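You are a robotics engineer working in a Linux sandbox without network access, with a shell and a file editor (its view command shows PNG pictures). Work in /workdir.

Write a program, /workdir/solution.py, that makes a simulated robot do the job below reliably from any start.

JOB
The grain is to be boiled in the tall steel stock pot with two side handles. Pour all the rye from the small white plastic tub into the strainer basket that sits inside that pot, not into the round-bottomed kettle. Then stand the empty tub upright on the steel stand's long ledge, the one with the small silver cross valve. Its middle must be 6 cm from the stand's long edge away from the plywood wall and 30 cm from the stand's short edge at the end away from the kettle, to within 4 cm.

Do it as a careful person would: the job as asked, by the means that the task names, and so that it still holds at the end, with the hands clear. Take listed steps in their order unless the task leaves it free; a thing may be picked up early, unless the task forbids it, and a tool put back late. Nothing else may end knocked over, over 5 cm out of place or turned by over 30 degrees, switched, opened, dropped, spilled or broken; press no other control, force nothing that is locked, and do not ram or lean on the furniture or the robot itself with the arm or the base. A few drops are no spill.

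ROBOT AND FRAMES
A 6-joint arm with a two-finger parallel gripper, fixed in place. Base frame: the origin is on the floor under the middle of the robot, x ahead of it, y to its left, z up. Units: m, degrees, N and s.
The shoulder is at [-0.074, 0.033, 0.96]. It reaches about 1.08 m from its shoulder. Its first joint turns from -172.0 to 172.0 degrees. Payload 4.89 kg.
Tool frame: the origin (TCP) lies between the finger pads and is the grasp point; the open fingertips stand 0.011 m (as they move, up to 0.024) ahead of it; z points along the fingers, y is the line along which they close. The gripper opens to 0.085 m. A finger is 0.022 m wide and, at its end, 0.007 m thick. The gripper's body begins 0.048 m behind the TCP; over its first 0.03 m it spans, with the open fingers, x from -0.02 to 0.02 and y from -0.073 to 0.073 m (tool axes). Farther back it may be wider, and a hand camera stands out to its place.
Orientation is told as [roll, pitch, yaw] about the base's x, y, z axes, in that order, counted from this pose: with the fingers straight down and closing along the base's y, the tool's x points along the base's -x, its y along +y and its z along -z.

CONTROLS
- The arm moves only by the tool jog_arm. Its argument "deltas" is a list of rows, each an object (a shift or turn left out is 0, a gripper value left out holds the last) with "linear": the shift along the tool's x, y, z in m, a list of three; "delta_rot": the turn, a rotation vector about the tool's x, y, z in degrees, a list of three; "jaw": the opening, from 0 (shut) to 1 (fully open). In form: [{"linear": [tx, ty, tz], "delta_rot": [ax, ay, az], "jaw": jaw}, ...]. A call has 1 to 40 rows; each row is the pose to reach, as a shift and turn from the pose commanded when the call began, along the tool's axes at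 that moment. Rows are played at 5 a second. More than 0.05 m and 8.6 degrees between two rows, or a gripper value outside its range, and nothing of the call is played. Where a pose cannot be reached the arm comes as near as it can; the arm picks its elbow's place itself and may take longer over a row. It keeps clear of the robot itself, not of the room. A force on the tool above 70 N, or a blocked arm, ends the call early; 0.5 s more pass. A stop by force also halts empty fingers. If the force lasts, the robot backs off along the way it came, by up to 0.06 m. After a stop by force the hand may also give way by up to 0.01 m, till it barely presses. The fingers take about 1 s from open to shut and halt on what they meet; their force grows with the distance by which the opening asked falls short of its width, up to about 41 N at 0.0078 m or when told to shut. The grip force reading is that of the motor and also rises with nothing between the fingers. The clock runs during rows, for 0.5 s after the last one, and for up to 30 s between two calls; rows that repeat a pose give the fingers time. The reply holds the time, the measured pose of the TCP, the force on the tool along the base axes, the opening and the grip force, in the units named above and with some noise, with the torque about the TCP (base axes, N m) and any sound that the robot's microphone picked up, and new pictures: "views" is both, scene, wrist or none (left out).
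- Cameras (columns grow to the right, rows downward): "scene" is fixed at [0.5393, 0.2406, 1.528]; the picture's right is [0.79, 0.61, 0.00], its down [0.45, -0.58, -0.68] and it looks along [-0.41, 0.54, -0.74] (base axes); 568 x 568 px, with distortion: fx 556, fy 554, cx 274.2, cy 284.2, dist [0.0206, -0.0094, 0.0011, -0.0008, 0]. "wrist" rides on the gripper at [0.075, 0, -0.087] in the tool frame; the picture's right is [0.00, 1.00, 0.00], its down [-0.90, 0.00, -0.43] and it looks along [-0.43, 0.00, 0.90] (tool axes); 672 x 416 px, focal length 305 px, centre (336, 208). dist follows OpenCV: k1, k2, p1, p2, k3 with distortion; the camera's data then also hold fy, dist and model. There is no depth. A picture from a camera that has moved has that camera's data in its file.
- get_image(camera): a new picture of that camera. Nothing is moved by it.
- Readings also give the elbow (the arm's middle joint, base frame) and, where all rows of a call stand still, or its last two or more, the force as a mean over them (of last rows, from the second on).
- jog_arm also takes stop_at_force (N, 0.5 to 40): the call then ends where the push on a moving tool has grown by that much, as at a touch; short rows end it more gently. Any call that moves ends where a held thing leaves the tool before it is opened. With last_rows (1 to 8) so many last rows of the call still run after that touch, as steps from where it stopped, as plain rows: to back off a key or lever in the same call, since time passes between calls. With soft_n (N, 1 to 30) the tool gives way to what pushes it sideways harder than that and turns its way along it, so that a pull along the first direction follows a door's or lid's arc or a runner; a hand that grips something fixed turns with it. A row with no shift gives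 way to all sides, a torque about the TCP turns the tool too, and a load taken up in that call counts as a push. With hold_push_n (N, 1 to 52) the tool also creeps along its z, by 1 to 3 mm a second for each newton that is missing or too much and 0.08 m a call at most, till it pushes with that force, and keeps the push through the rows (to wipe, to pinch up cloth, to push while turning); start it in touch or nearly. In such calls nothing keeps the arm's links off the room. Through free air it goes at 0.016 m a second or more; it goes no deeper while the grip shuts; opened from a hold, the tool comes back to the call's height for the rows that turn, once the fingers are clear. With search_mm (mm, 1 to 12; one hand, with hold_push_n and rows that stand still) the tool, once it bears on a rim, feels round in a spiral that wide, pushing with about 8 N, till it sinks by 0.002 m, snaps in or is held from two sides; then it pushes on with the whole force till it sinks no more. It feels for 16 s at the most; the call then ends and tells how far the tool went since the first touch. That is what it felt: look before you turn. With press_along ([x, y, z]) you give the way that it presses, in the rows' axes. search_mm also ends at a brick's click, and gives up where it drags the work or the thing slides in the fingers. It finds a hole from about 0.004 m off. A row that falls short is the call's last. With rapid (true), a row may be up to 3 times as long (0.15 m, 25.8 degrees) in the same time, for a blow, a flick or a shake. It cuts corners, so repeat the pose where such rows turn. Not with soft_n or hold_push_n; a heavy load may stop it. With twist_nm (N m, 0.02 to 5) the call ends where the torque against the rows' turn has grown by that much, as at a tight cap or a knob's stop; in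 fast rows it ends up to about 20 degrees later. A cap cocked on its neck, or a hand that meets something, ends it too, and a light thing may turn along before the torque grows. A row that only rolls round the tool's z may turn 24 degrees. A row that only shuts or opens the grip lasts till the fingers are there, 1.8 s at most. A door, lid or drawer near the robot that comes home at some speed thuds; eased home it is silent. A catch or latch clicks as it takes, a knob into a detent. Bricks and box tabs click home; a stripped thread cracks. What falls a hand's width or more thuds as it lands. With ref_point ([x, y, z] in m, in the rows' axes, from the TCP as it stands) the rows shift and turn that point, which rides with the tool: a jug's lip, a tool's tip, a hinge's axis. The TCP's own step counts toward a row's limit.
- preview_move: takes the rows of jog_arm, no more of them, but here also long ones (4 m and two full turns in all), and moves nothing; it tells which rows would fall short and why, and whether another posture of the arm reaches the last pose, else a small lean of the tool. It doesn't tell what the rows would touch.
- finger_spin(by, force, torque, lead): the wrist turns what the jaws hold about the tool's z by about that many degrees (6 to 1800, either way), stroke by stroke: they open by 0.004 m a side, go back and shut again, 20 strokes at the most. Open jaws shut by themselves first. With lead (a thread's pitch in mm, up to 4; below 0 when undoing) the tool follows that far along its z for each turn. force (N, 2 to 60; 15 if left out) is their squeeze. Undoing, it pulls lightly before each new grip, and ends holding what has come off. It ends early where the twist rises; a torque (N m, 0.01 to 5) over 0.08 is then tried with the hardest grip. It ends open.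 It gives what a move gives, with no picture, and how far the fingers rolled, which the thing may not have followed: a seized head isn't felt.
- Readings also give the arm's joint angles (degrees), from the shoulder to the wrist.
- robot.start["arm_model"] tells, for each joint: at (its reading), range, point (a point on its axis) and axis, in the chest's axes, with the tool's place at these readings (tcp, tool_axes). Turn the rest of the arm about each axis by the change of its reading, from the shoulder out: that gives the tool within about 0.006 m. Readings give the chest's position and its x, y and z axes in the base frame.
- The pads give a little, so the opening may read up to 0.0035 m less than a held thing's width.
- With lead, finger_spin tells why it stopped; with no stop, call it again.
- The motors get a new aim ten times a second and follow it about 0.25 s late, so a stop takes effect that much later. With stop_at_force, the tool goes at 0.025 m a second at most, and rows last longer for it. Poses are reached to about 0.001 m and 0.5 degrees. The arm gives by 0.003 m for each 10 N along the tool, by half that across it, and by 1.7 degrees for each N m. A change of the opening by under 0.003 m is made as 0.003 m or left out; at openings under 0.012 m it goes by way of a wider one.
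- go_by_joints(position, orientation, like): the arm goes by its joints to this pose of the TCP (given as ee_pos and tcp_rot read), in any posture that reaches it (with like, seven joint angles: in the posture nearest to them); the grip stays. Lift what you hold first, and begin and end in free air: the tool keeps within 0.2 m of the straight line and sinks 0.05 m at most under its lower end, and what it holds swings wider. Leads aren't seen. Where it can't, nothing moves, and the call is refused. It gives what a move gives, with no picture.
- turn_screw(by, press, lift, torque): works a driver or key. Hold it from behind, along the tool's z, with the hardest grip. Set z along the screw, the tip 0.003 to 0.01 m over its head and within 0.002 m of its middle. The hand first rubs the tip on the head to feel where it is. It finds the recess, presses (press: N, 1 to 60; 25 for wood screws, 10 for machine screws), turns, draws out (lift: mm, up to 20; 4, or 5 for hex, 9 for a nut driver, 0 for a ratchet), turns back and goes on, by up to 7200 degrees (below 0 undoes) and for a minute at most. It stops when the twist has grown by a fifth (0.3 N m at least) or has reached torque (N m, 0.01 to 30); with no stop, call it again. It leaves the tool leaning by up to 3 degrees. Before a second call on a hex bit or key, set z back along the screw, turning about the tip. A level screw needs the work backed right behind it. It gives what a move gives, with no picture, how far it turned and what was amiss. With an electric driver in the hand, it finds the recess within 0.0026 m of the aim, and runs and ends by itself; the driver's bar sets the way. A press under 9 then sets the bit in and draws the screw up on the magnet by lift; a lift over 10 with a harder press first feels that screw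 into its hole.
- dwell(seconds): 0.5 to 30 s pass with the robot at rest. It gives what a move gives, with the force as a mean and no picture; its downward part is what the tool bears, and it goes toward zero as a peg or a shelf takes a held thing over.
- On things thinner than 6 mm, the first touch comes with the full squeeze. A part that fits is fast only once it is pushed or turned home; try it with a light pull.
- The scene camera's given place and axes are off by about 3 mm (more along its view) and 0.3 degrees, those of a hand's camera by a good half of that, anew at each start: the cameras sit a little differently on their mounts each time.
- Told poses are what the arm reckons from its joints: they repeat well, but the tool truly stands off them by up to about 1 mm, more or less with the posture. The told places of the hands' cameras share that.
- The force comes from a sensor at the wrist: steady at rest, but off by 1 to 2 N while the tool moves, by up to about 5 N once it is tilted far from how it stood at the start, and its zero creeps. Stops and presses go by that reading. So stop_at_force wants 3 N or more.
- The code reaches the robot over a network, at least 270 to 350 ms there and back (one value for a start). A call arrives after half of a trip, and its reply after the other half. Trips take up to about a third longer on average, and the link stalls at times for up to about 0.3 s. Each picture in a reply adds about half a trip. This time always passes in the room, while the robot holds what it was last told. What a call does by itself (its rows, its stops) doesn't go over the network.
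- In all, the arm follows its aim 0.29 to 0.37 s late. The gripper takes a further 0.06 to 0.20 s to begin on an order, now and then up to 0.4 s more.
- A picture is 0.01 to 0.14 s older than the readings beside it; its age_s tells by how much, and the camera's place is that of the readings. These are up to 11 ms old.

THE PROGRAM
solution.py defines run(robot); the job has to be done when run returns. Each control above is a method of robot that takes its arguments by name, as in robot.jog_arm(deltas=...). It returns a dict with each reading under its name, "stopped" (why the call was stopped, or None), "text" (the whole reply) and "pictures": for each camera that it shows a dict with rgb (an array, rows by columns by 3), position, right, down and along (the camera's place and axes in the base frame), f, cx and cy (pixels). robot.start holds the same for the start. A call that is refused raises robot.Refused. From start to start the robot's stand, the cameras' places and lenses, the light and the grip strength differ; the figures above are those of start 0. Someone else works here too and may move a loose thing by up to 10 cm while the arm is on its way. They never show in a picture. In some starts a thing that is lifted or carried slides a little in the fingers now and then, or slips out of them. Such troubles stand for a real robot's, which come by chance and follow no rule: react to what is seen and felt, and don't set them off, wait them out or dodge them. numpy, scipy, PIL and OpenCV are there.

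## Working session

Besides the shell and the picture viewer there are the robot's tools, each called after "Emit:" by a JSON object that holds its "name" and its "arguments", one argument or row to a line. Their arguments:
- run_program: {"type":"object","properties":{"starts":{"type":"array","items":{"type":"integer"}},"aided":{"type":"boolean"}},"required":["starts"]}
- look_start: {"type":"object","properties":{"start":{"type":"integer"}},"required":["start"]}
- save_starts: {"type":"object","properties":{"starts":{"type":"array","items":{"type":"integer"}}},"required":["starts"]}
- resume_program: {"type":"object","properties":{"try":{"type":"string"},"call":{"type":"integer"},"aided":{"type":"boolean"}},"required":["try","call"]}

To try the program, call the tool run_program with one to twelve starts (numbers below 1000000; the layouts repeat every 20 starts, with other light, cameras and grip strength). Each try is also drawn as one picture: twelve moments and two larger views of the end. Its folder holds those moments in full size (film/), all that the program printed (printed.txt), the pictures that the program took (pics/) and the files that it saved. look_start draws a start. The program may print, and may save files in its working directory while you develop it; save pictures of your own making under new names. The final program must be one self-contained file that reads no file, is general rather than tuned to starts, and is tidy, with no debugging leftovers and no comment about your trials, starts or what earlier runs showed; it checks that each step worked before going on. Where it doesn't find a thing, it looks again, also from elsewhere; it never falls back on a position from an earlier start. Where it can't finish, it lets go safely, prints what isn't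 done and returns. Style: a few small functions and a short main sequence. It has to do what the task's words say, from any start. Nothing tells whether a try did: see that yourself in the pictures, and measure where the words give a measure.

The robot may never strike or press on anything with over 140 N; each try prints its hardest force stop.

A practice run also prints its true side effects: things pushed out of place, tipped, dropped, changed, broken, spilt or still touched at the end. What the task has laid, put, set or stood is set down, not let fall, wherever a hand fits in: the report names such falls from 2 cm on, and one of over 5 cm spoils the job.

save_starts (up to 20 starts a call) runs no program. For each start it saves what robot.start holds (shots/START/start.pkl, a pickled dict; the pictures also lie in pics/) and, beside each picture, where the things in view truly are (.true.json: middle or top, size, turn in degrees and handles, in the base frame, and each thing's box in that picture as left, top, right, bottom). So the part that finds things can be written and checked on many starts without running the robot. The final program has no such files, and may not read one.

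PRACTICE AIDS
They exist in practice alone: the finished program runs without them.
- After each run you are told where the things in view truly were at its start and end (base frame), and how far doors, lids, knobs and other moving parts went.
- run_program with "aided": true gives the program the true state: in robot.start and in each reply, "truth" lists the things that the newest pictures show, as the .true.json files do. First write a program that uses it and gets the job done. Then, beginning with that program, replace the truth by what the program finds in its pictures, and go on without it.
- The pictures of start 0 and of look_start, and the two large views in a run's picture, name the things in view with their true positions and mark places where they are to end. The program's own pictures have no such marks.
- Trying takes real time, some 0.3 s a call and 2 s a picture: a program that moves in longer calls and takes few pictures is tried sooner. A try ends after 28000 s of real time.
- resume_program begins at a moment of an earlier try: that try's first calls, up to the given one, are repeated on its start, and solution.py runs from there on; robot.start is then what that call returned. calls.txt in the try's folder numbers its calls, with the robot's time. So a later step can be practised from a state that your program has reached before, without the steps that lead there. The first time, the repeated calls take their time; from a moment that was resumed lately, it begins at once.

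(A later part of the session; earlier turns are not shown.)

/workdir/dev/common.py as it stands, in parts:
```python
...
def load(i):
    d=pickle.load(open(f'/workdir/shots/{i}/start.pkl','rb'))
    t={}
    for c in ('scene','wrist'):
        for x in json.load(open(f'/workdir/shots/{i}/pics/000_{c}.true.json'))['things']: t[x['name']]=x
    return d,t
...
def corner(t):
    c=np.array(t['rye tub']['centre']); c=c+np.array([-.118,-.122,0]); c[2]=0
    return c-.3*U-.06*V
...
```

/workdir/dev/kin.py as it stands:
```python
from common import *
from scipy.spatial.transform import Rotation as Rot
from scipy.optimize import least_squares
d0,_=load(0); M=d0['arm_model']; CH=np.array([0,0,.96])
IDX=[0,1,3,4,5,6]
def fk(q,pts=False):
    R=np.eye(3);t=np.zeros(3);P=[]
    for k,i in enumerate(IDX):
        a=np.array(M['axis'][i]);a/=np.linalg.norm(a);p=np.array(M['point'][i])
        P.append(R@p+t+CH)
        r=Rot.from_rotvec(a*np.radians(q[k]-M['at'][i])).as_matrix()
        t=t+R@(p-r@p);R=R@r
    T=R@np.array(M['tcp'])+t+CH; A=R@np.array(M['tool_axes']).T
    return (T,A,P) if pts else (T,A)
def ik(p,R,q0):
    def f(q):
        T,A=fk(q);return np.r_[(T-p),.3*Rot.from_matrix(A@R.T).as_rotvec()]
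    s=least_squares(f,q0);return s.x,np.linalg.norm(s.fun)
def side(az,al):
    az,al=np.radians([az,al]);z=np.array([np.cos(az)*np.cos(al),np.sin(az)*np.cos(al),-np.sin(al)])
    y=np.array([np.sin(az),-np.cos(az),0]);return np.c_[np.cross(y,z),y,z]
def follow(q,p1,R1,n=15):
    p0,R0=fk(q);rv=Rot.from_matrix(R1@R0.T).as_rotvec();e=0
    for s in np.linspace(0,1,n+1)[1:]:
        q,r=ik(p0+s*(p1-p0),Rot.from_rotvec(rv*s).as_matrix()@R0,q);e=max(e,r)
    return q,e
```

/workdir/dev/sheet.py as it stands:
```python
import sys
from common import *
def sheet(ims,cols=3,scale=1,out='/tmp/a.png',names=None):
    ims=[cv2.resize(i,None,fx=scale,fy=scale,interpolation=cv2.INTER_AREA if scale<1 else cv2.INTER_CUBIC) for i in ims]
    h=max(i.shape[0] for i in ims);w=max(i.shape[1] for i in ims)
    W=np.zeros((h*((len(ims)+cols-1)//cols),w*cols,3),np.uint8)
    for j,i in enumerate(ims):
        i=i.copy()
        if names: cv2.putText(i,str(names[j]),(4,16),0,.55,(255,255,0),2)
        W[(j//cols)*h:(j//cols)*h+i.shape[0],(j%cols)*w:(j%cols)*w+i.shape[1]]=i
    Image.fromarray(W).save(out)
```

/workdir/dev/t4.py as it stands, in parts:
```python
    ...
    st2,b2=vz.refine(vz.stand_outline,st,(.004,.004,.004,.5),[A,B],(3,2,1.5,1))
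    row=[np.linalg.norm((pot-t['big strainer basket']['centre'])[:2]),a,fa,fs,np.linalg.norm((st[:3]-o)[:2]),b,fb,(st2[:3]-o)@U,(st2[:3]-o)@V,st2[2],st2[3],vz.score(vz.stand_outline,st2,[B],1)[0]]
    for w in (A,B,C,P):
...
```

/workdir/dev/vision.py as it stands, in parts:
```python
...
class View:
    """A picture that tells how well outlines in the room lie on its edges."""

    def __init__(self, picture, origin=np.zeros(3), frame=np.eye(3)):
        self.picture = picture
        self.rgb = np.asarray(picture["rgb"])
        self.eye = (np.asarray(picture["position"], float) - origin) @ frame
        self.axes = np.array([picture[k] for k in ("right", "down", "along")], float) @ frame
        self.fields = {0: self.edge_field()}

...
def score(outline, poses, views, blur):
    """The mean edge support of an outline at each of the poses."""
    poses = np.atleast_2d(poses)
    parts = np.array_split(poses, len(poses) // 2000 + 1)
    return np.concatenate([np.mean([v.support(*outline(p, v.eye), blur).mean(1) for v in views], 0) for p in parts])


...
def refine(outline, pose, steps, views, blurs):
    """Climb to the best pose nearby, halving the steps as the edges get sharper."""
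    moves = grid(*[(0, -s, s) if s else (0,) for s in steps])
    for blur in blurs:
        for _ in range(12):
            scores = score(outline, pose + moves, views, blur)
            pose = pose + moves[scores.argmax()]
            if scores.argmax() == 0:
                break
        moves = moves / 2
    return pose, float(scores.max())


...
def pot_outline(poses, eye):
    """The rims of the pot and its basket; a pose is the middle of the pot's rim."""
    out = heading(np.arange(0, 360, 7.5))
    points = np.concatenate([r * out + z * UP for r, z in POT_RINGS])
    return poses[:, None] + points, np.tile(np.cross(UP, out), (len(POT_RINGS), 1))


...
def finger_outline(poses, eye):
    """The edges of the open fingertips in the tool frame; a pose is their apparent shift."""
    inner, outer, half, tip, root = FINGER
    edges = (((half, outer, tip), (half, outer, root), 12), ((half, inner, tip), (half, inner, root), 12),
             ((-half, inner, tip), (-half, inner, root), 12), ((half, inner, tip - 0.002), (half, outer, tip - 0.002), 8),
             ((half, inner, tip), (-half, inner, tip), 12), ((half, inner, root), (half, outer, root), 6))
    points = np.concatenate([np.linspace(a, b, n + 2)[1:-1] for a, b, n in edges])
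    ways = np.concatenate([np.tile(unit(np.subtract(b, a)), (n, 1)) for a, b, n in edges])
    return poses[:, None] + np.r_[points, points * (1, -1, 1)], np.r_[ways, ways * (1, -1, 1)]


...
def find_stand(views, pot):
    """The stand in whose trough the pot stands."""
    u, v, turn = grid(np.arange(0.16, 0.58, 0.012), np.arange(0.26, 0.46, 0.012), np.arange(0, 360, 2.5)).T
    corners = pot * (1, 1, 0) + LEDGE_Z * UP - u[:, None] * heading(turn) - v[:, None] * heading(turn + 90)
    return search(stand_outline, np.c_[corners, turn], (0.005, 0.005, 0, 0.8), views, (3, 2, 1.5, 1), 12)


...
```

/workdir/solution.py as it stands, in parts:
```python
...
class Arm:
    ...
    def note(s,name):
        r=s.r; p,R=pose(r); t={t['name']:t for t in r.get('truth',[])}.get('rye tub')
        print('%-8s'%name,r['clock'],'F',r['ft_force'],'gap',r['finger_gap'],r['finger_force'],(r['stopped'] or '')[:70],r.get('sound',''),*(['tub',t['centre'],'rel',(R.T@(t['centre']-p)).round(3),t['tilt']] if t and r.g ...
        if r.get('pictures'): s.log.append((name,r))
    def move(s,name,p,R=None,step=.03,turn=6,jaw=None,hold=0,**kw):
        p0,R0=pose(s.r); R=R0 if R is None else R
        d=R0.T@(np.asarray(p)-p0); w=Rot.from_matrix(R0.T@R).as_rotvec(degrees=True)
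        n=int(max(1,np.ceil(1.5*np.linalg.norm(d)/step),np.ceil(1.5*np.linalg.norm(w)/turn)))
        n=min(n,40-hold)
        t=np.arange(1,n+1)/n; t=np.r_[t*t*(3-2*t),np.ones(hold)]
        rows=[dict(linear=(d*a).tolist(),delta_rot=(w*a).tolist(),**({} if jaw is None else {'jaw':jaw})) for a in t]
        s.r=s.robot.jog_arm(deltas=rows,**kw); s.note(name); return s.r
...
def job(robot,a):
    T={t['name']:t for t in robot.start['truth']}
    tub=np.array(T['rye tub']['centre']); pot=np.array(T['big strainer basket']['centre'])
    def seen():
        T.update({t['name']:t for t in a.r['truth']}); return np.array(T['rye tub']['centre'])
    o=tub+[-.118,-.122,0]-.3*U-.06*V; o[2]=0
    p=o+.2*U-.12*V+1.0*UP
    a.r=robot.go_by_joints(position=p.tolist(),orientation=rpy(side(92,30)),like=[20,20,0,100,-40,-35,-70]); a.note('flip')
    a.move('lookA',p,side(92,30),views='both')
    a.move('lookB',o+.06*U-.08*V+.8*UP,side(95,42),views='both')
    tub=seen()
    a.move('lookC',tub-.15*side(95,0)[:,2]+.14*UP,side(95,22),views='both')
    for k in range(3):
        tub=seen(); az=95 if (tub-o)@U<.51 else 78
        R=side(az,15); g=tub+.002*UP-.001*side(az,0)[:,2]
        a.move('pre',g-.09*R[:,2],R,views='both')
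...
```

```bash
cd /workdir; cat > dev/main.py <<'E'
"""Pour the rye into the strainer basket, then stand the empty tub at its place on the ledge.

Things are found by fitting their outlines to the edges in the pictures. The tub is taken from
the side, rolled over above the basket and set down by touch.
"""
import cv2
import numpy as np
from scipy.spatial.transform import Rotation, Slerp

UP = np.array([0.0, 0.0, 1.0])
FINGERS_DOWN = np.diag([-1.0, 1.0, -1.0])

# Shapes of the things (m).
LEDGE_Z, LEDGE_WIDTH, END_WIDTH, TROUGH_END = 0.452, 0.127, 0.027, 0.708
POT_Z = 0.802
POT_RINGS = ((0.200, 0.0), (0.193, 0.001), (0.178, -0.024))  # radius, height from the rim
TUB_HALF = 0.060
TUB_BEAD = (0.0415, 0.0574, 0.003)  # the rolled rim: radius, height from the middle, thickness
TUB_MOUTH = (0.0402, 0.0604)
TUB_WALL = ((0.0348, -0.057), (0.0403, 0.030))
JAW_OPEN = 0.085

# The least edge support at which a thing counts as seen.
POT_SEEN, STAND_SEEN, TUB_SEEN, FINGERS_SEEN = 0.52, 0.46, 0.40, 0.35

# Places on the stand: (along the ledge from its short edge, in from its long edge).
GOAL = (0.30, 0.06)
LANE = (0.37, -0.04)  # here the hand can rise and sink clear of the pot's handle and the kettle

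GRIP_PITCH = 15  # degrees by which the fingers point down when they hold the tub upright
GRIP_WIDTH = 0.070  # a little under the tub's width, for a gentle hold
POUR_HEIGHT = 0.12  # of the hand over the pot's rim


class Trouble(Exception):
    """A step did not work."""


class Slipped(Trouble):
    """The tub is not in the fingers."""


# ---------------------------------------------------------------- geometry

def unit(v):
    return v / np.linalg.norm(v, axis=-1, keepdims=True)


def heading(degrees):
    a = np.radians(degrees)
    return np.stack([np.cos(a), np.sin(a), np.zeros_like(a)], -1)


def bearing(point):
    return np.degrees(np.arctan2(point[1], point[0]))


def grid(*ranges):
    return np.stack(np.meshgrid(*ranges, indexing="ij"), -1).reshape(-1, len(ranges))


def pointing(azimuth, pitch=GRIP_PITCH, roll=0):
    """Tool axes with the fingers toward the azimuth and down by the pitch, the camera on top."""
    level = np.column_stack([UP, heading(azimuth - 90), heading(azimuth)])
    return level @ Rotation.from_euler("YZ", [-pitch, roll], degrees=True).as_matrix()


def on_stand(stand, along, inward, height=0.0):
    """A point given from the stand's corner; a stand is that corner and its long edge's heading."""
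    return (stand[:3] + np.multiply.outer(along, heading(stand[3]))
            + np.multiply.outer(inward, heading(stand[3] + 90)) + height * UP)


def grip_azimuth(stand, point):
    """Come in steeply beside the valve, and more along the ledge where the reach is long."""
    along = (point - stand[:3]) @ heading(stand[3])
    return stand[3] + np.interp(along, (0.33, 0.47, 0.57), (58, 50, 30))


# ---------------------------------------------------------------- fitting outlines to pictures

class View:
    """A picture that tells how well outlines in the room lie on its edges."""

    def __init__(self, picture, origin=np.zeros(3), frame=np.eye(3)):
        self.picture = picture
        self.rgb = np.asarray(picture["rgb"], np.float32)
        self.eye = (np.asarray(picture["position"], float) - origin) @ frame
        self.axes = np.array([picture[k] for k in ("right", "down", "along")], float) @ frame
        self.edges = self.thin_edges()
        self.blurred = {}

    def thin_edges(self):
        """The edges as vectors at twice their normal's angle, at most 1 long."""
        tone = cv2.GaussianBlur(np.log(self.rgb + 30), (0, 0), 0.9)
        gx, gy = (cv2.Sobel(tone, -1, *d, scale=1 / 8) for d in ((1, 0), (0, 1)))
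        field = (gx * gx - gy * gy).mean(2) + 2j * (gx * gy).mean(2)
        size, angle = np.sqrt(np.abs(field)), np.angle(field) / 2
        rows, cols = np.indices(size.shape, dtype=np.float32)
        weight = size ** 2 / (size ** 2 + 0.025 ** 2)
        for s in (-1, 1):
            weight *= size >= cv2.remap(size, cols + s * np.cos(angle), rows + s * np.sin(angle), cv2.INTER_LINEAR)
        return np.dstack([weight * np.cos(2 * angle), weight * np.sin(2 * angle)]).astype(np.float32)

    def project(self, points):
        p, local = self.picture, (points - self.eye) @ self.axes.T
        x, y = (np.clip(local[..., i] / np.maximum(local[..., 2], 1e-3), -1.5, 1.5) for i in (0, 1))
        if p.get("dist") is not None:
            k1, k2, p1, p2, k3 = p["dist"]
            r = x * x + y * y
            gain = 1 + r * (k1 + r * (k2 + r * k3))
            x, y = (x * gain + 2 * p1 * x * y + p2 * (r + 2 * x * x),
                    y * gain + 2 * p2 * x * y + p1 * (r + 2 * y * y))
        return np.float32(p["f"] * x + p["cx"]), np.float32(p.get("fy", p["f"]) * y + p["cy"])

    def support(self, points, tangents, blur):
        """For each point, near 1 where an edge runs through it along its tangent, else near 0."""
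        if blur not in self.blurred:
            self.blurred[blur] = cv2.GaussianBlur(self.edges, (0, 0), blur) * float(np.sqrt(2 * np.pi) * blur)
        x, y = self.project(points)
        dx, dy = np.subtract(self.project(points + 0.001 * tangents), (x, y))
        field = cv2.remap(self.blurred[blur], x, y, cv2.INTER_LINEAR)
        match = field[..., 0] * (dy * dy - dx * dx) - field[..., 1] * 2 * dx * dy
        return np.clip(match / (dx * dx + dy * dy + 1e-9), -0.3, 1)


def score(outline, poses, views, blur):
    """The mean edge support of an outline at each of the poses."""
    parts = np.array_split(poses, len(poses) // 2000 + 1)
    return np.concatenate([np.mean([v.support(*outline(part, v.eye), blur).mean(1) for v in views], 0)
                           for part in parts])


def refine(outline, pose, steps, views, blurs):
    """Climb to the best pose nearby, halving the steps as the edges get sharper."""
    moves = grid(*[(0, -s, s) if s else (0,) for s in steps])
    for blur in blurs:
        for _ in range(10):
            scores = score(outline, pose + moves, views, blur)
            pose = pose + moves[scores.argmax()]
            if scores.argmax() == 0:
                break
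        moves = moves / 2
    return pose, scores.max()


def search(outline, poses, steps, views, blurs, least, tries=8):
    """The best fit that grows from the few best distinct poses; None if its support is too low."""
    scores, fits = score(outline, poses, views, blurs[0]), []
    for _ in range(tries):
        seed = poses[scores.argmax()]
        fits.append(refine(outline, seed, steps, views, blurs))
        scores[np.all(np.abs(poses - seed) <= 4.1 * np.array(steps), 1)] = -np.inf
    pose, support = max(fits, key=lambda fit: fit[1])
    return pose if support >= least else None


def segments(*edges):
    """Points and tangents along straight edges, each given as (from, to, number of points)."""
    return (np.concatenate([np.linspace(a, b, n + 2)[1:-1] for a, b, n in edges]),
            np.concatenate([np.tile(unit(np.subtract(b, a)), (n, 1)) for a, b, n in edges]))


def pot_outline(poses, eye):
    """The rims of the pot and its basket; a pose is the middle of the pot's rim."""
    out = heading(np.arange(0, 360, 7.5))
    points = np.concatenate([r * out + z * UP for r, z in POT_RINGS])
    return poses[:, None] + points, np.tile(np.cross(UP, out), (len(POT_RINGS), 1))


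def stand_outline(poses, eye):
    """The outer edges of the stand's top and the edges of its trough."""
    near, far = (END_WIDTH, LEDGE_WIDTH), (TROUGH_END, LEDGE_WIDTH)
    points, ways = segments(((0, 0), (0.9, 0), 40), ((0, 0), (0, 0.45), 30), (near, far, 30),
                            (near, (END_WIDTH, 0.45), 14), (far, (TROUGH_END, 0.45), 14))
    frame = np.stack([heading(poses[:, 3]), heading(poses[:, 3] + 90)], 1)
    return poses[:, None, :3] + points @ frame, ways @ frame


def tub_outline(poses, eye):
    """The tub's rim, sides and foot; a pose is its middle and the x and y slopes of its axis."""
    middle, axis = poses[:, None, :3], unit(np.c_[poses[:, 3:], np.ones(len(poses))])[:, None]
    height = ((eye - middle) * axis).sum(-1, keepdims=True)
    toward = eye - middle - height * axis + 1e-9
    reach = np.linalg.norm(toward, axis=-1, keepdims=True)

    def around(angles):
        return (np.cos(angles) * toward + np.sin(angles) * np.cross(axis, toward)) / reach

    out = around(np.linspace(0, 2 * np.pi, 40, endpoint=False)[:, None])
    way = np.cross(axis, out)
    bead = middle + TUB_BEAD[0] * out + TUB_BEAD[1] * axis
    parts = [(bead + TUB_BEAD[2] * unit(np.cross(way, eye - bead)), way),
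             (middle + TUB_MOUTH[0] * out + TUB_MOUTH[1] * axis, way)]
    (r0, h0), (r1, h1) = TUB_WALL
    limb = np.arccos(np.clip((r0 + (height - h0) * (r1 - r0) / (h1 - h0)) / reach, -1, 1))
    share = np.linspace(0, 1, 12)[:, None]
    for side in (around(limb), around(-limb)):
        foot, top = middle + r0 * side + h0 * axis, middle + r1 * side + h1 * axis
        parts.append((foot + share * (top - foot), unit(top - foot) * np.ones_like(share)))
    front = around(0.85 * limb * (2 * share - 1))
    parts.append((middle + r0 * front + h0 * axis, np.cross(axis, front)))
    return tuple(np.concatenate(part, 1) for part in zip(*parts))


def finger_outline(poses, eye):
    """The edges of the open fingertips in the tool frame; a pose is their apparent shift."""
    inner, outer, half, tip, root = 0.0427, 0.0493, 0.011, 0.011, -0.026
    points, ways = segments(*[((x, y, tip), (x, y, root), 12) for x, y in ((half, outer), (half, inner), (-half, inner))],
                            *[((half, inner, z), (half, outer, z), 7) for z in (tip - 0.002, root)],
                            ((half, inner, tip), (-half, inner, tip), 12))
    return poses[:, None] + np.r_[points, points * (1, -1, 1)], np.r_[ways, ways * (1, -1, 1)]


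# ---------------------------------------------------------------- finding things

def find_pot(view, near=np.zeros(3), within=1.1):
    span = np.arange(-within, within, 0.012)
    return search(pot_outline, grid(near[0] + span, near[1] + span, [POT_Z]), (0.006, 0.006, 0),
                  [view], (3, 2, 1.5), POT_SEEN)


def find_stand(view, pot):
    """The stand in whose trough the pot stands."""
    along, inward, turn = grid(np.arange(0.16, 0.58, 0.012), np.arange(0.26, 0.46, 0.012), np.arange(0, 360, 2.5)).T
    corners = np.r_[pot[:2], LEDGE_Z] - along[:, None] * heading(turn) - inward[:, None] * heading(turn + 90)
    return search(stand_outline, np.c_[corners, turn], (0.005, 0.005, 0, 0.8), [view], (3, 2, 1.5, 1), STAND_SEEN, 12)


def find_tub(view, stand):
    """The middle of the tub, if it stands upright anywhere on the ledge."""
    along, inward = grid(np.arange(0, 0.9, 0.005), np.arange(0, 0.15, 0.005)).T
    poses = np.c_[on_stand(stand, along, inward, TUB_HALF), 0 * along, 0 * along]
    tub = search(tub_outline, poses, (0.002, 0.002, 0.001, 0, 0), [view], (3, 2, 1.5), TUB_SEEN)
    return None if tub is None else tub[:3]


def find_tub_in_hand(hand):
    """The middle and the axis of the tub between the fingers; None if it is not seen there."""
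    ahead = unit(hand.frame[:, 2] * (1, 1, 0))
    forward, rise, slope = grid(np.arange(-0.008, 0.017, 0.002), np.arange(-0.014, 0.042, 0.002),
                                np.arange(-0.3, 0.31, 0.05)).T
    poses = np.c_[hand.place + np.outer(forward, ahead) + np.outer(rise, UP), np.outer(slope, ahead[:2])]
    tub = search(tub_outline, poses, (0.001, 0.001, 0.001, 0.015, 0.015), [hand.look()], (4, 3, 2), TUB_SEEN, 4)
    return None if tub is None else (tub[:3], unit(np.r_[tub[3:], 1]))


def holds_rye(view, tub):
    """Whether anything dark and brown shows inside the tub's mouth."""
    ring = tub + 0.85 * TUB_MOUTH[0] * heading(np.arange(0, 360, 10)) + TUB_HALF * UP
    mask = cv2.fillConvexPoly(np.zeros(view.rgb.shape[:2], np.uint8), np.int32(np.transpose(view.project(ring))), 1)
    inside = cv2.GaussianBlur(view.rgb, (0, 0), 1)[mask > 0] + 5
    light = inside.sum(1)
    tint = inside / inside[light >= np.percentile(light, 85)].mean(0)
    return np.mean((tint[:, 0] > 1.2 * tint[:, 2]) & (tint.mean(1) < 0.45)) > 0.01


# ---------------------------------------------------------------- the hand

class Hand:
    """Moves the tool through poses (place, axes) in the base frame and keeps its last readings."""

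    def __init__(self, robot):
        self.robot = robot
        self.opening = JAW_OPEN
        self.camera_shift = np.zeros(3)
        self.read(robot.start)

    def read(self, reply):
        self.reply = reply
        self.place = np.array(reply["ee_pos"], float)
        self.frame = Rotation.from_euler("xyz", reply["tcp_rot"], degrees=True).as_matrix() @ FINGERS_DOWN

    def holds(self):
        return self.opening < JAW_OPEN and self.reply["finger_force"] > 1.5 and self.reply["finger_gap"] > 0.06

    def look(self):
        return View(self.robot.get_image(camera="wrist")["pictures"]["wrist"], self.frame @ self.camera_shift)

    def calibrate(self):
        """Learn from the open fingers in the picture how the camera sits on its mount."""
        view = View(self.robot.get_image(camera="wrist")["pictures"]["wrist"], self.place, self.frame)
        shifts = grid(*[np.arange(-0.009, 0.0091, 0.001)] * 3)
        shift = search(finger_outline, shifts, (0.0005,) * 3, [view], (2, 1.5, 1), FINGERS_SEEN, 3)
        if shift is not None:
            self.camera_shift = shift

    def rows(self, poses, speed, turn_rate, rest):
        """Rows through the poses at an even pace, eased at the ends and corners."""
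        shifts = np.array([np.zeros(3)] + [(place - self.place) @ self.frame for place, _ in poses])
        turns = Rotation.from_matrix([np.eye(3)] + [self.frame.T @ frame for _, frame in poses])
        spans = np.maximum(np.linalg.norm(np.diff(shifts, axis=0), axis=1) / speed,
                           np.degrees((turns[:-1].inv() * turns[1:]).magnitude()) / turn_rate)
        times = np.r_[0, np.cumsum(spans + 1e-3)]
        ticks = np.linspace(0, times[-1], min(int(5 * times[-1]) + 2, 39 - rest))
        path = np.column_stack([np.interp(ticks, times, s) for s in shifts.T]
                               + [Slerp(times, turns)(ticks).as_rotvec(degrees=True)])
        path = np.pad(path, ((1, 2 + rest), (0, 0)), "edge")
        return [{"linear": row[:3].tolist(), "delta_rot": row[3:].tolist()}
                for row in (path[:-2] + path[1:-1] + path[2:]) / 3]

    def go(self, *poses, speed=0.16, turn_rate=35, rest=0, **touch):
        """Move through the poses. With stop_at_force, tell whether something was touched."""
        held = self.holds()
        self.read(self.robot.jog_arm(deltas=self.rows(poses, speed, turn_rate, rest), **touch))
        if held and not self.holds():
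            raise Slipped("the tub slipped out of the fingers")
        if not touch and np.linalg.norm(self.place - poses[-1][0]) > 0.012:
            raise Trouble(f"the arm fell short ({self.reply['stopped']})")
        return bool(self.reply["stopped"])

    def swing(self, place, frame):
        """Go by the joints into the posture with the wrist above the hand."""
        angles = Rotation.from_matrix(frame @ FINGERS_DOWN).as_euler("xyz", degrees=True)
        self.read(self.robot.go_by_joints(position=place.tolist(), orientation=angles.tolist(),
                                          like=[float(bearing(place)) - 30, 20, 0, 100, -40, -35, -70]))

    def set_jaw(self, opening):
        self.opening = opening
        self.read(self.robot.jog_arm(deltas=[{"jaw": opening / JAW_OPEN}] * 3))

    def firm_up(self, least):
        """Close a little more if the grip has gone slack."""
        if self.holds() and self.reply["finger_force"] < least:
            self.set_jaw(self.opening - 0.0032)


# ---------------------------------------------------------------- the steps of the job

def survey(hand):
    """Find the pot and the stand from above, then measure the stand from over its corner."""
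    glimpses = [find_pot(View(hand.robot.start["pictures"][camera])) for camera in ("scene", "wrist")]
    toward = bearing(next((pot for pot in glimpses if pot is not None), hand.place))
    for aside in (0, 12, -12, 30, -30, 55):
        try:
            hand.swing(0.53 * heading(toward + aside - 35) + 1.0 * UP, pointing(toward + aside + 6, 30))
        except hand.robot.Refused:
            continue
        hand.calibrate()
        overview = hand.look()
        pot = find_pot(overview)
        stand = None if pot is None else find_stand(overview, pot)
        if stand is None:
            continue
        back = hand.place, hand.frame
        hand.go((on_stand(stand, 0.06, -0.08, 0.35), pointing(stand[3] + 50, 42)))
        close = hand.look()
        stand, support = refine(stand_outline, stand, (0.004, 0.004, 0.004, 0.5), [overview, close], (3, 2, 1.5, 1))
        if support >= STAND_SEEN:
            return pot, stand
        hand.go(back)
    raise Trouble("the pot and the stand were not found")


def inspect(hand, stand, guess):
    """Find the tub and look down into it; return its middle and whether there is rye in it."""
    for along in (0.45, 0.3, 0.55, 0.2, 0.45):
        aim = on_stand(stand, along, GOAL[1], TUB_HALF) if guess is None else guess
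        azimuth = grip_azimuth(stand, aim) - 5
        hand.go((aim - 0.10 * heading(azimuth) + 0.135 * UP, pointing(azimuth, 42)))
        view = hand.look()
        guess = find_tub(view, stand)
        if guess is not None and np.linalg.norm(guess - aim) < 0.025:
            return guess, holds_rye(view, guess)
    raise Trouble("the tub was not found upright on the ledge")


def back_off(hand, stand):
    """Draw the open fingers back from the ledge and rise above the tub's rim."""
    away = hand.place - 0.11 * hand.frame[:, 2]
    hand.go((away, hand.frame), (np.r_[away[:2], max(away[2], stand[2] + 0.19)], hand.frame), speed=0.1)


def reach(hand, stand, tub):
    """Bring the open fingers round the tub, looking on the way; False if it has gone from its place."""
    frame = pointing(grip_azimuth(stand, tub))
    outside = tub - 0.15 * frame[:, 2]
    hand.go((outside + 0.09 * UP, frame), (outside, frame))
    for short in (0.065, 0.0):
        seen = find_tub(hand.look(), stand)
        if seen is None or np.linalg.norm(seen - tub) > 0.012:
            return False
        tub = seen
        hand.go((tub - short * frame[:, 2] + 0.002 * UP, frame), speed=0.07)
    seen = find_tub_in_hand(hand)
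    return seen is not None and np.linalg.norm(seen[0] - hand.place) < 0.009


def pick_up(hand, stand, tub):
    """Take the tub from the side and lift it off the ledge; False if it was not there to take."""
    if not reach(hand, stand, tub):
        return False
    hand.set_jaw(GRIP_WIDTH)
    if not hand.holds():
        return False
    hand.firm_up(14)
    hand.go((hand.place + 0.015 * UP, hand.frame), speed=0.04)
    return True


def lane(stand, height):
    return np.r_[on_stand(stand, *LANE)[:2], height], pointing(stand[3] + 50)


def pour(hand, stand, pot):
    """Carry the tub over the basket, roll it over till it has run out and bring it back upright."""
    moved = find_pot(View(hand.robot.get_image(camera="scene")["pictures"]["scene"]), pot, 0.13)
    if moved is not None and np.linalg.norm(moved - pot) > 0.025:
        pot = moved
    azimuth, height = bearing(pot) + 8, pot[2] + POUR_HEIGHT
    spot = pot + 0.04 * heading(azimuth + 90) + POUR_HEIGHT * UP
    hand.go((hand.place + 0.06 * UP, hand.frame), lane(stand, stand[2] + 0.21), lane(stand, height),
            (spot, pointing(azimuth)))
    hand.firm_up(12)
    hand.go((spot, pointing(azimuth, 0, 75)))
    hand.go((spot, pointing(azimuth, 0, 145)), turn_rate=20, rest=6)
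    hand.go((spot, pointing(azimuth, 0, 75)), (spot, pointing(azimuth)), turn_rate=41)
    hand.firm_up(5)


def set_down(hand, stand):
    """Stand the tub at the goal: see how it sits in the fingers, and lower it till the ledge bears it."""
    goal = on_stand(stand, GOAL[0] + 0.005, GOAL[1], TUB_HALF)
    frame = pointing(grip_azimuth(stand, goal))
    way = [lane(stand, hand.place[2]), lane(stand, stand[2] + 0.21)] if hand.place[2] > stand[2] + 0.25 else []
    hand.go(*way, (goal + 0.07 * UP, frame), (goal + 0.025 * UP, frame))
    touched = False
    for _ in range(5):
        middle, axis = find_tub_in_hand(hand) or (hand.place, UP)
        if middle[2] - goal[2] < (0.006 if touched else 0.0005):
            break
        righting = Rotation.from_rotvec(np.cross(axis, UP))
        place, frame = goal + righting.apply(hand.place - middle), righting.as_matrix() @ hand.frame
        hand.go((place + 0.008 * UP, frame), speed=0.06)
        lowest = max(place[2] - 0.008, stand[2] + 0.018)
        touched = hand.go((np.r_[place[:2], lowest], frame), speed=0.012, stop_at_force=4)
    hand.set_jaw(JAW_OPEN)


def do_job(hand, todo):
    """Work round by round until a look at the tub shows that nothing is left to do."""
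    pot, stand = survey(hand)
    hand.stand = stand
    tub, poured = find_tub(hand.look(), stand), False
    for _ in range(8):
        tub, has_rye = inspect(hand, stand, tub)
        miss = np.linalg.norm((tub - on_stand(stand, *GOAL))[:2])
        todo[:] = ["pour the rye"] * bool(has_rye or not poured) + ["stand the tub at its place"] * bool(miss > 0.02)
        if not todo:
            return
        try:
            if pick_up(hand, stand, tub):
                if has_rye or not poured:
                    pour(hand, stand, pot)
                    poured = True
                set_down(hand, stand)
                tub = on_stand(stand, *GOAL, TUB_HALF)
        except Slipped as trouble:
            print(trouble)
        if hand.opening < JAW_OPEN:
            hand.set_jaw(JAW_OPEN)
        back_off(hand, stand)
    raise Trouble("too many attempts")


def run(robot):
    hand, todo = Hand(robot), ["pour the rye", "stand the tub at its place"]
    try:
        do_job(hand, todo)
        print("Done: the rye is poured and the empty tub stands at its place.")
    except (Trouble, robot.Refused) as trouble:
        print(f"Not done: {', '.join(todo)}; {trouble}.")
E
cat > dev/suffix.py <<'E'


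# ---- practice logging
import pickle, time
_run, _refine, _search = run, refine, search
_LOG, _TXT = [], []
def search(outline, poses, steps, views, blurs, least, tries=8):
    t=time.process_time(); p=_search(outline, poses, steps, views, blurs, -1, tries)
    s=score(outline,p[None],views,blurs[-1])[0]
    _TXT.append('   %s %.2f %s cpu %.1f'%(outline.__name__, s, np.round(p,4).tolist(), time.process_time()-t))
    return p if s>=least else None
class _Rec:
    def __init__(s, r): s._r=r; s.start=r.start; s.Refused=r.Refused
    def __getattr__(s, n):
        def f(**k):
            import sys
            fr=sys._getframe(1); st=[]
            while fr and len(st)<4: st.append(fr.f_code.co_name); fr=fr.f_back
            r=getattr(s._r,n)(**k); _LOG.append((n,st,r))
            _TXT.append('%s %s '%(n,'<'.join(st[:3]))+' '.join(str(r.get(q)) for q in ('clock','ee_pos','finger_gap','finger_force','joint angles','stopped')))
            return r
        return f
def run(robot):
    try: _run(_Rec(robot))
    finally:
        pickle.dump(_LOG,open('log.pkl','wb')); open('log.txt','w').write('\n'.join(_TXT)+'\n')
E
cat dev/main.py dev/suffix.py > solution.py; cd dev; python3 - <<'E'
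import main as m, motion, numpy as np
print(np.abs(m.pointing(95,15,40)-motion.side(95,15,40)).max(), np.abs(m.pointing(95,-15,40)-motion.side(95,15,40)).max())
E
```

```text
1.1102230246251565e-16 0.5176380902050415
```

```bash
cd /workdir/dev; cat > t5.py <<'E'
from sheet import *
import main as m
from motion import pose
np.set_printoptions(precision=4)
class R0:
    def __init__(s,r): s.start=r
    def get_image(s,camera): return s.start
_s=m.search; last=[0]
def srch(o,p,st,v,b,least,tries=8):
    r=_s(o,p,st,v,b,-1,tries); last[0]=m.score(o,r[None],v,b[-1])[0]; return r
m.search=srch
E=[];F=[];P=[]
for s in range(1,13):
    L=dict(pickle.load(open(f'../runs/005_start{s}/log.pkl','rb'))); d,t=load(s); st=np.r_[corner(t)[:2],.452,45]
    h=m.Hand(R0(L['lookA'])); h.calibrate(); fs=last[0]
    for n in ('in','lift','high','back','mid','low','down'):
        h.robot.start=L[n]; h.read(L[n]); T={x['name']:x for x in L[n]['truth']}['rye tub']
        c,a=m.find_tub_in_hand(h); e=c-T['centre']; E.append([*e,np.degrees(np.arccos(a[2]))-T['tilt'],last[0],fs])
        if np.abs(e).max()>.0025 or last[0]<.5: print(s,n,np.array(E[-1]))
    h.robot.start=L['pre']; h.read(L['pre']); m.find_tub_in_hand(h); f1=last[0]
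    h.robot.start=L['up']; h.read(L['up']); m.find_tub_in_hand(h); F.append([f1,last[0]])
    for n in ('lookC','pre','away','up'):
        h.robot.start=L[n]; h.read(L[n]); T={x['name']:x for x in L[n]['truth']}['rye tub']; v=h.look(); c=m.find_tub(v,st)
        P.append([*(c-T['centre']),last[0],m.holds_rye(v,c) if n=='up' else 0])
for X in (E,F,P): print(np.min(X,0),np.mean(X,0),np.max(X,0),sep='\n'); print()
E
cat > t6.py <<'E'
from kin import *
import main as m
np.set_printoptions(precision=2)
LO=np.array([-170,-95,2,-66,-170,-175]);HI=np.array([170,112,164,273,170,175])
class Fake:
    Refused=RuntimeError
    def __init__(s,q): s.q=q; s.Q=[]; s.start=s.rep()
    def rep(s):
        p,R=fk(s.q); return dict(ee_pos=p,tcp_rot=Rot.from_matrix(R@m.FINGERS_DOWN).as_euler('xyz',degrees=True),stopped=None,finger_force=20,finger_gap=.076)
    def jog_arm(s,deltas,**k):
        p,R=fk(s.q); assert len(deltas)<=40; pl=np.zeros(3); pr=Rot.identity()
        for d in deltas:
            l=np.array(d.get('linear',[0,0,0])); r=Rot.from_rotvec(d.get('delta_rot',[0,0,0]),degrees=True)
            assert np.linalg.norm(l-pl)<.05 and np.degrees((pr.inv()*r).magnitude())<8.6; pl,pr=l,r
            s.q,e=ik(p+R@l,R@r.as_matrix(),s.q); s.Q.append(np.r_[s.q,e*1000])
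        return s.rep()
    def go_by_joints(s,position,orientation,like):
        s.q,e=ik(np.array(position),Rot.from_euler('xyz',orientation,degrees=True).as_matrix()@m.FINGERS_DOWN,np.array(like)[IDX]); s.Q.append(np.r_[s.q,e*1000]); return s.rep()
    def get_image(s,camera): return {'pictures':{camera:None}}
m.View=lambda *a:None; m.find_pot=lambda *a:None; m.holds_rye=lambda *a:True
for sn in (0,1):
  for du in (-.17,-.1,0,.05,.1):
    d,t=load(sn); st=np.r_[corner(t)[:2],.452,45]; tub=np.array(t['rye tub']['centre'])+du*U; pot=np.r_[t['big strainer basket']['centre'][:2],.802]
    f=Fake(np.array(d['joint angles'])[IDX]); h=m.Hand(f); m.find_tub=lambda *a:tub; m.find_tub_in_hand=lambda h:(h.place,Z)
    def rep(n):
        Q=np.array(f.Q); f.Q=[]
        if du==0 or n in('pick',): print(sn,du,n,'margin',np.minimum(Q[:,:6]-LO,HI-Q[:,:6]).min(0).round(0),'j6',Q[:,4].max().round(0),'err',Q[:,6].max().round(1),'step',np.abs(np.diff(Q[:,:6],axis=0)).max().round(0))
    b=m.bearing(pot); h.swing(.53*m.heading(b-35)+Z,m.pointing(b+6,30)); h.go((m.on_stand(st,.06,-.08,.35),m.pointing(95,42))); rep('survey')
    m.inspect(h,st,tub); m.pick_up(h,st,tub); rep('pick'); m.pour(h,st,pot); rep('pour'); m.set_down(h,st); m.back_off(h,st); tub=m.on_stand(st,.3,.06,.06); m.inspect(h,st,tub); rep('set')
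E
(python3 t5.py > /tmp/o1 2>&1 & python3 t6.py > /tmp/o2 2>&1; wait); cat /tmp/o1 /tmp/o2
```

```text
7 low [ 0.0002  0.0036 -0.0023  1.7315  0.6778  0.6596]
7 down [ 0.0008  0.0027 -0.0019  2.1452  0.6949  0.6596]
[-0.0013 -0.001  -0.0023 -1.      0.6092  0.6363]
[-0.0001  0.0007 -0.0002  0.38    0.7171  0.6755]
[0.0013 0.0036 0.0016 2.1452 0.8179 0.7312]

[0.4014 0.174 ]
[0.4265 0.3196]
[0.45   0.4092]

[-0.0015 -0.0023 -0.0005  0.7196  0.    ]
[-0.0001 -0.0006  0.0013  0.825   0.    ]
[0.0012 0.0009 0.006  0.906  0.    ]

0 -0.17 pick margin [127.  33.  30.  61. 119. 110.] j6 -19.0 err 0.0 step 8.0
0 -0.1 pick margin [126.  30.  30.  61. 117. 110.] j6 -23.0 err 0.0 step 7.0
0 0 survey margin [149.  90.  29.  29. 126. 106.] j6 -32.0 err 0.0 step 4.0
0 0 pick margin [125.  24.  31.  59. 113. 111.] j6 -32.0 err 0.0 step 10.0
0 0 pour margin [88. 28. 55. 76. 94. 30.] j6 -32.0 err 0.0 step 9.0
0 0 set margin [ 89.  31.  62.  70.  95. 127.] j6 -23.0 err 0.0 step 7.0
0 0.05 pick margin [122.  22.  30.  61. 104. 111.] j6 -45.0 err 0.0 step 11.0
0 0.1 pick margin [119.  18.  30.  59.  94. 111.] j6 -45.0 err 0.0 step 12.0
1 -0.17 pick margin [139.  26.  32.  45. 125.  79.] j6 -15.0 err 0.0 step 8.0
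1 -0.1 pick margin [137.  29.  32.  45. 123.  80.] j6 -16.0 err 0.0 step 8.0
1 0 survey margin [160.  82.  30.  28. 128.  77.] j6 -32.0 err 0.0 step 4.0
1 0 pick margin [134.  25.  32.  45. 118.  80.] j6 -23.0 err 0.0 step 8.0
1 0 pour margin [95. 28. 57. 65. 95. 30.] j6 -23.0 err 0.0 step 9.0
1 0 set margin [ 96.  29.  59.  61.  96. 101.] j6 -16.0 err 0.0 step 7.0
1 0.05 pick margin [131.  24.  32.  45. 110.  80.] j6 -35.0 err 0.0 step 10.0
1 0.1 pick margin [128.  21.  32.  45. 101.  81.] j6 -42.0 err 0.0 step 12.0
```

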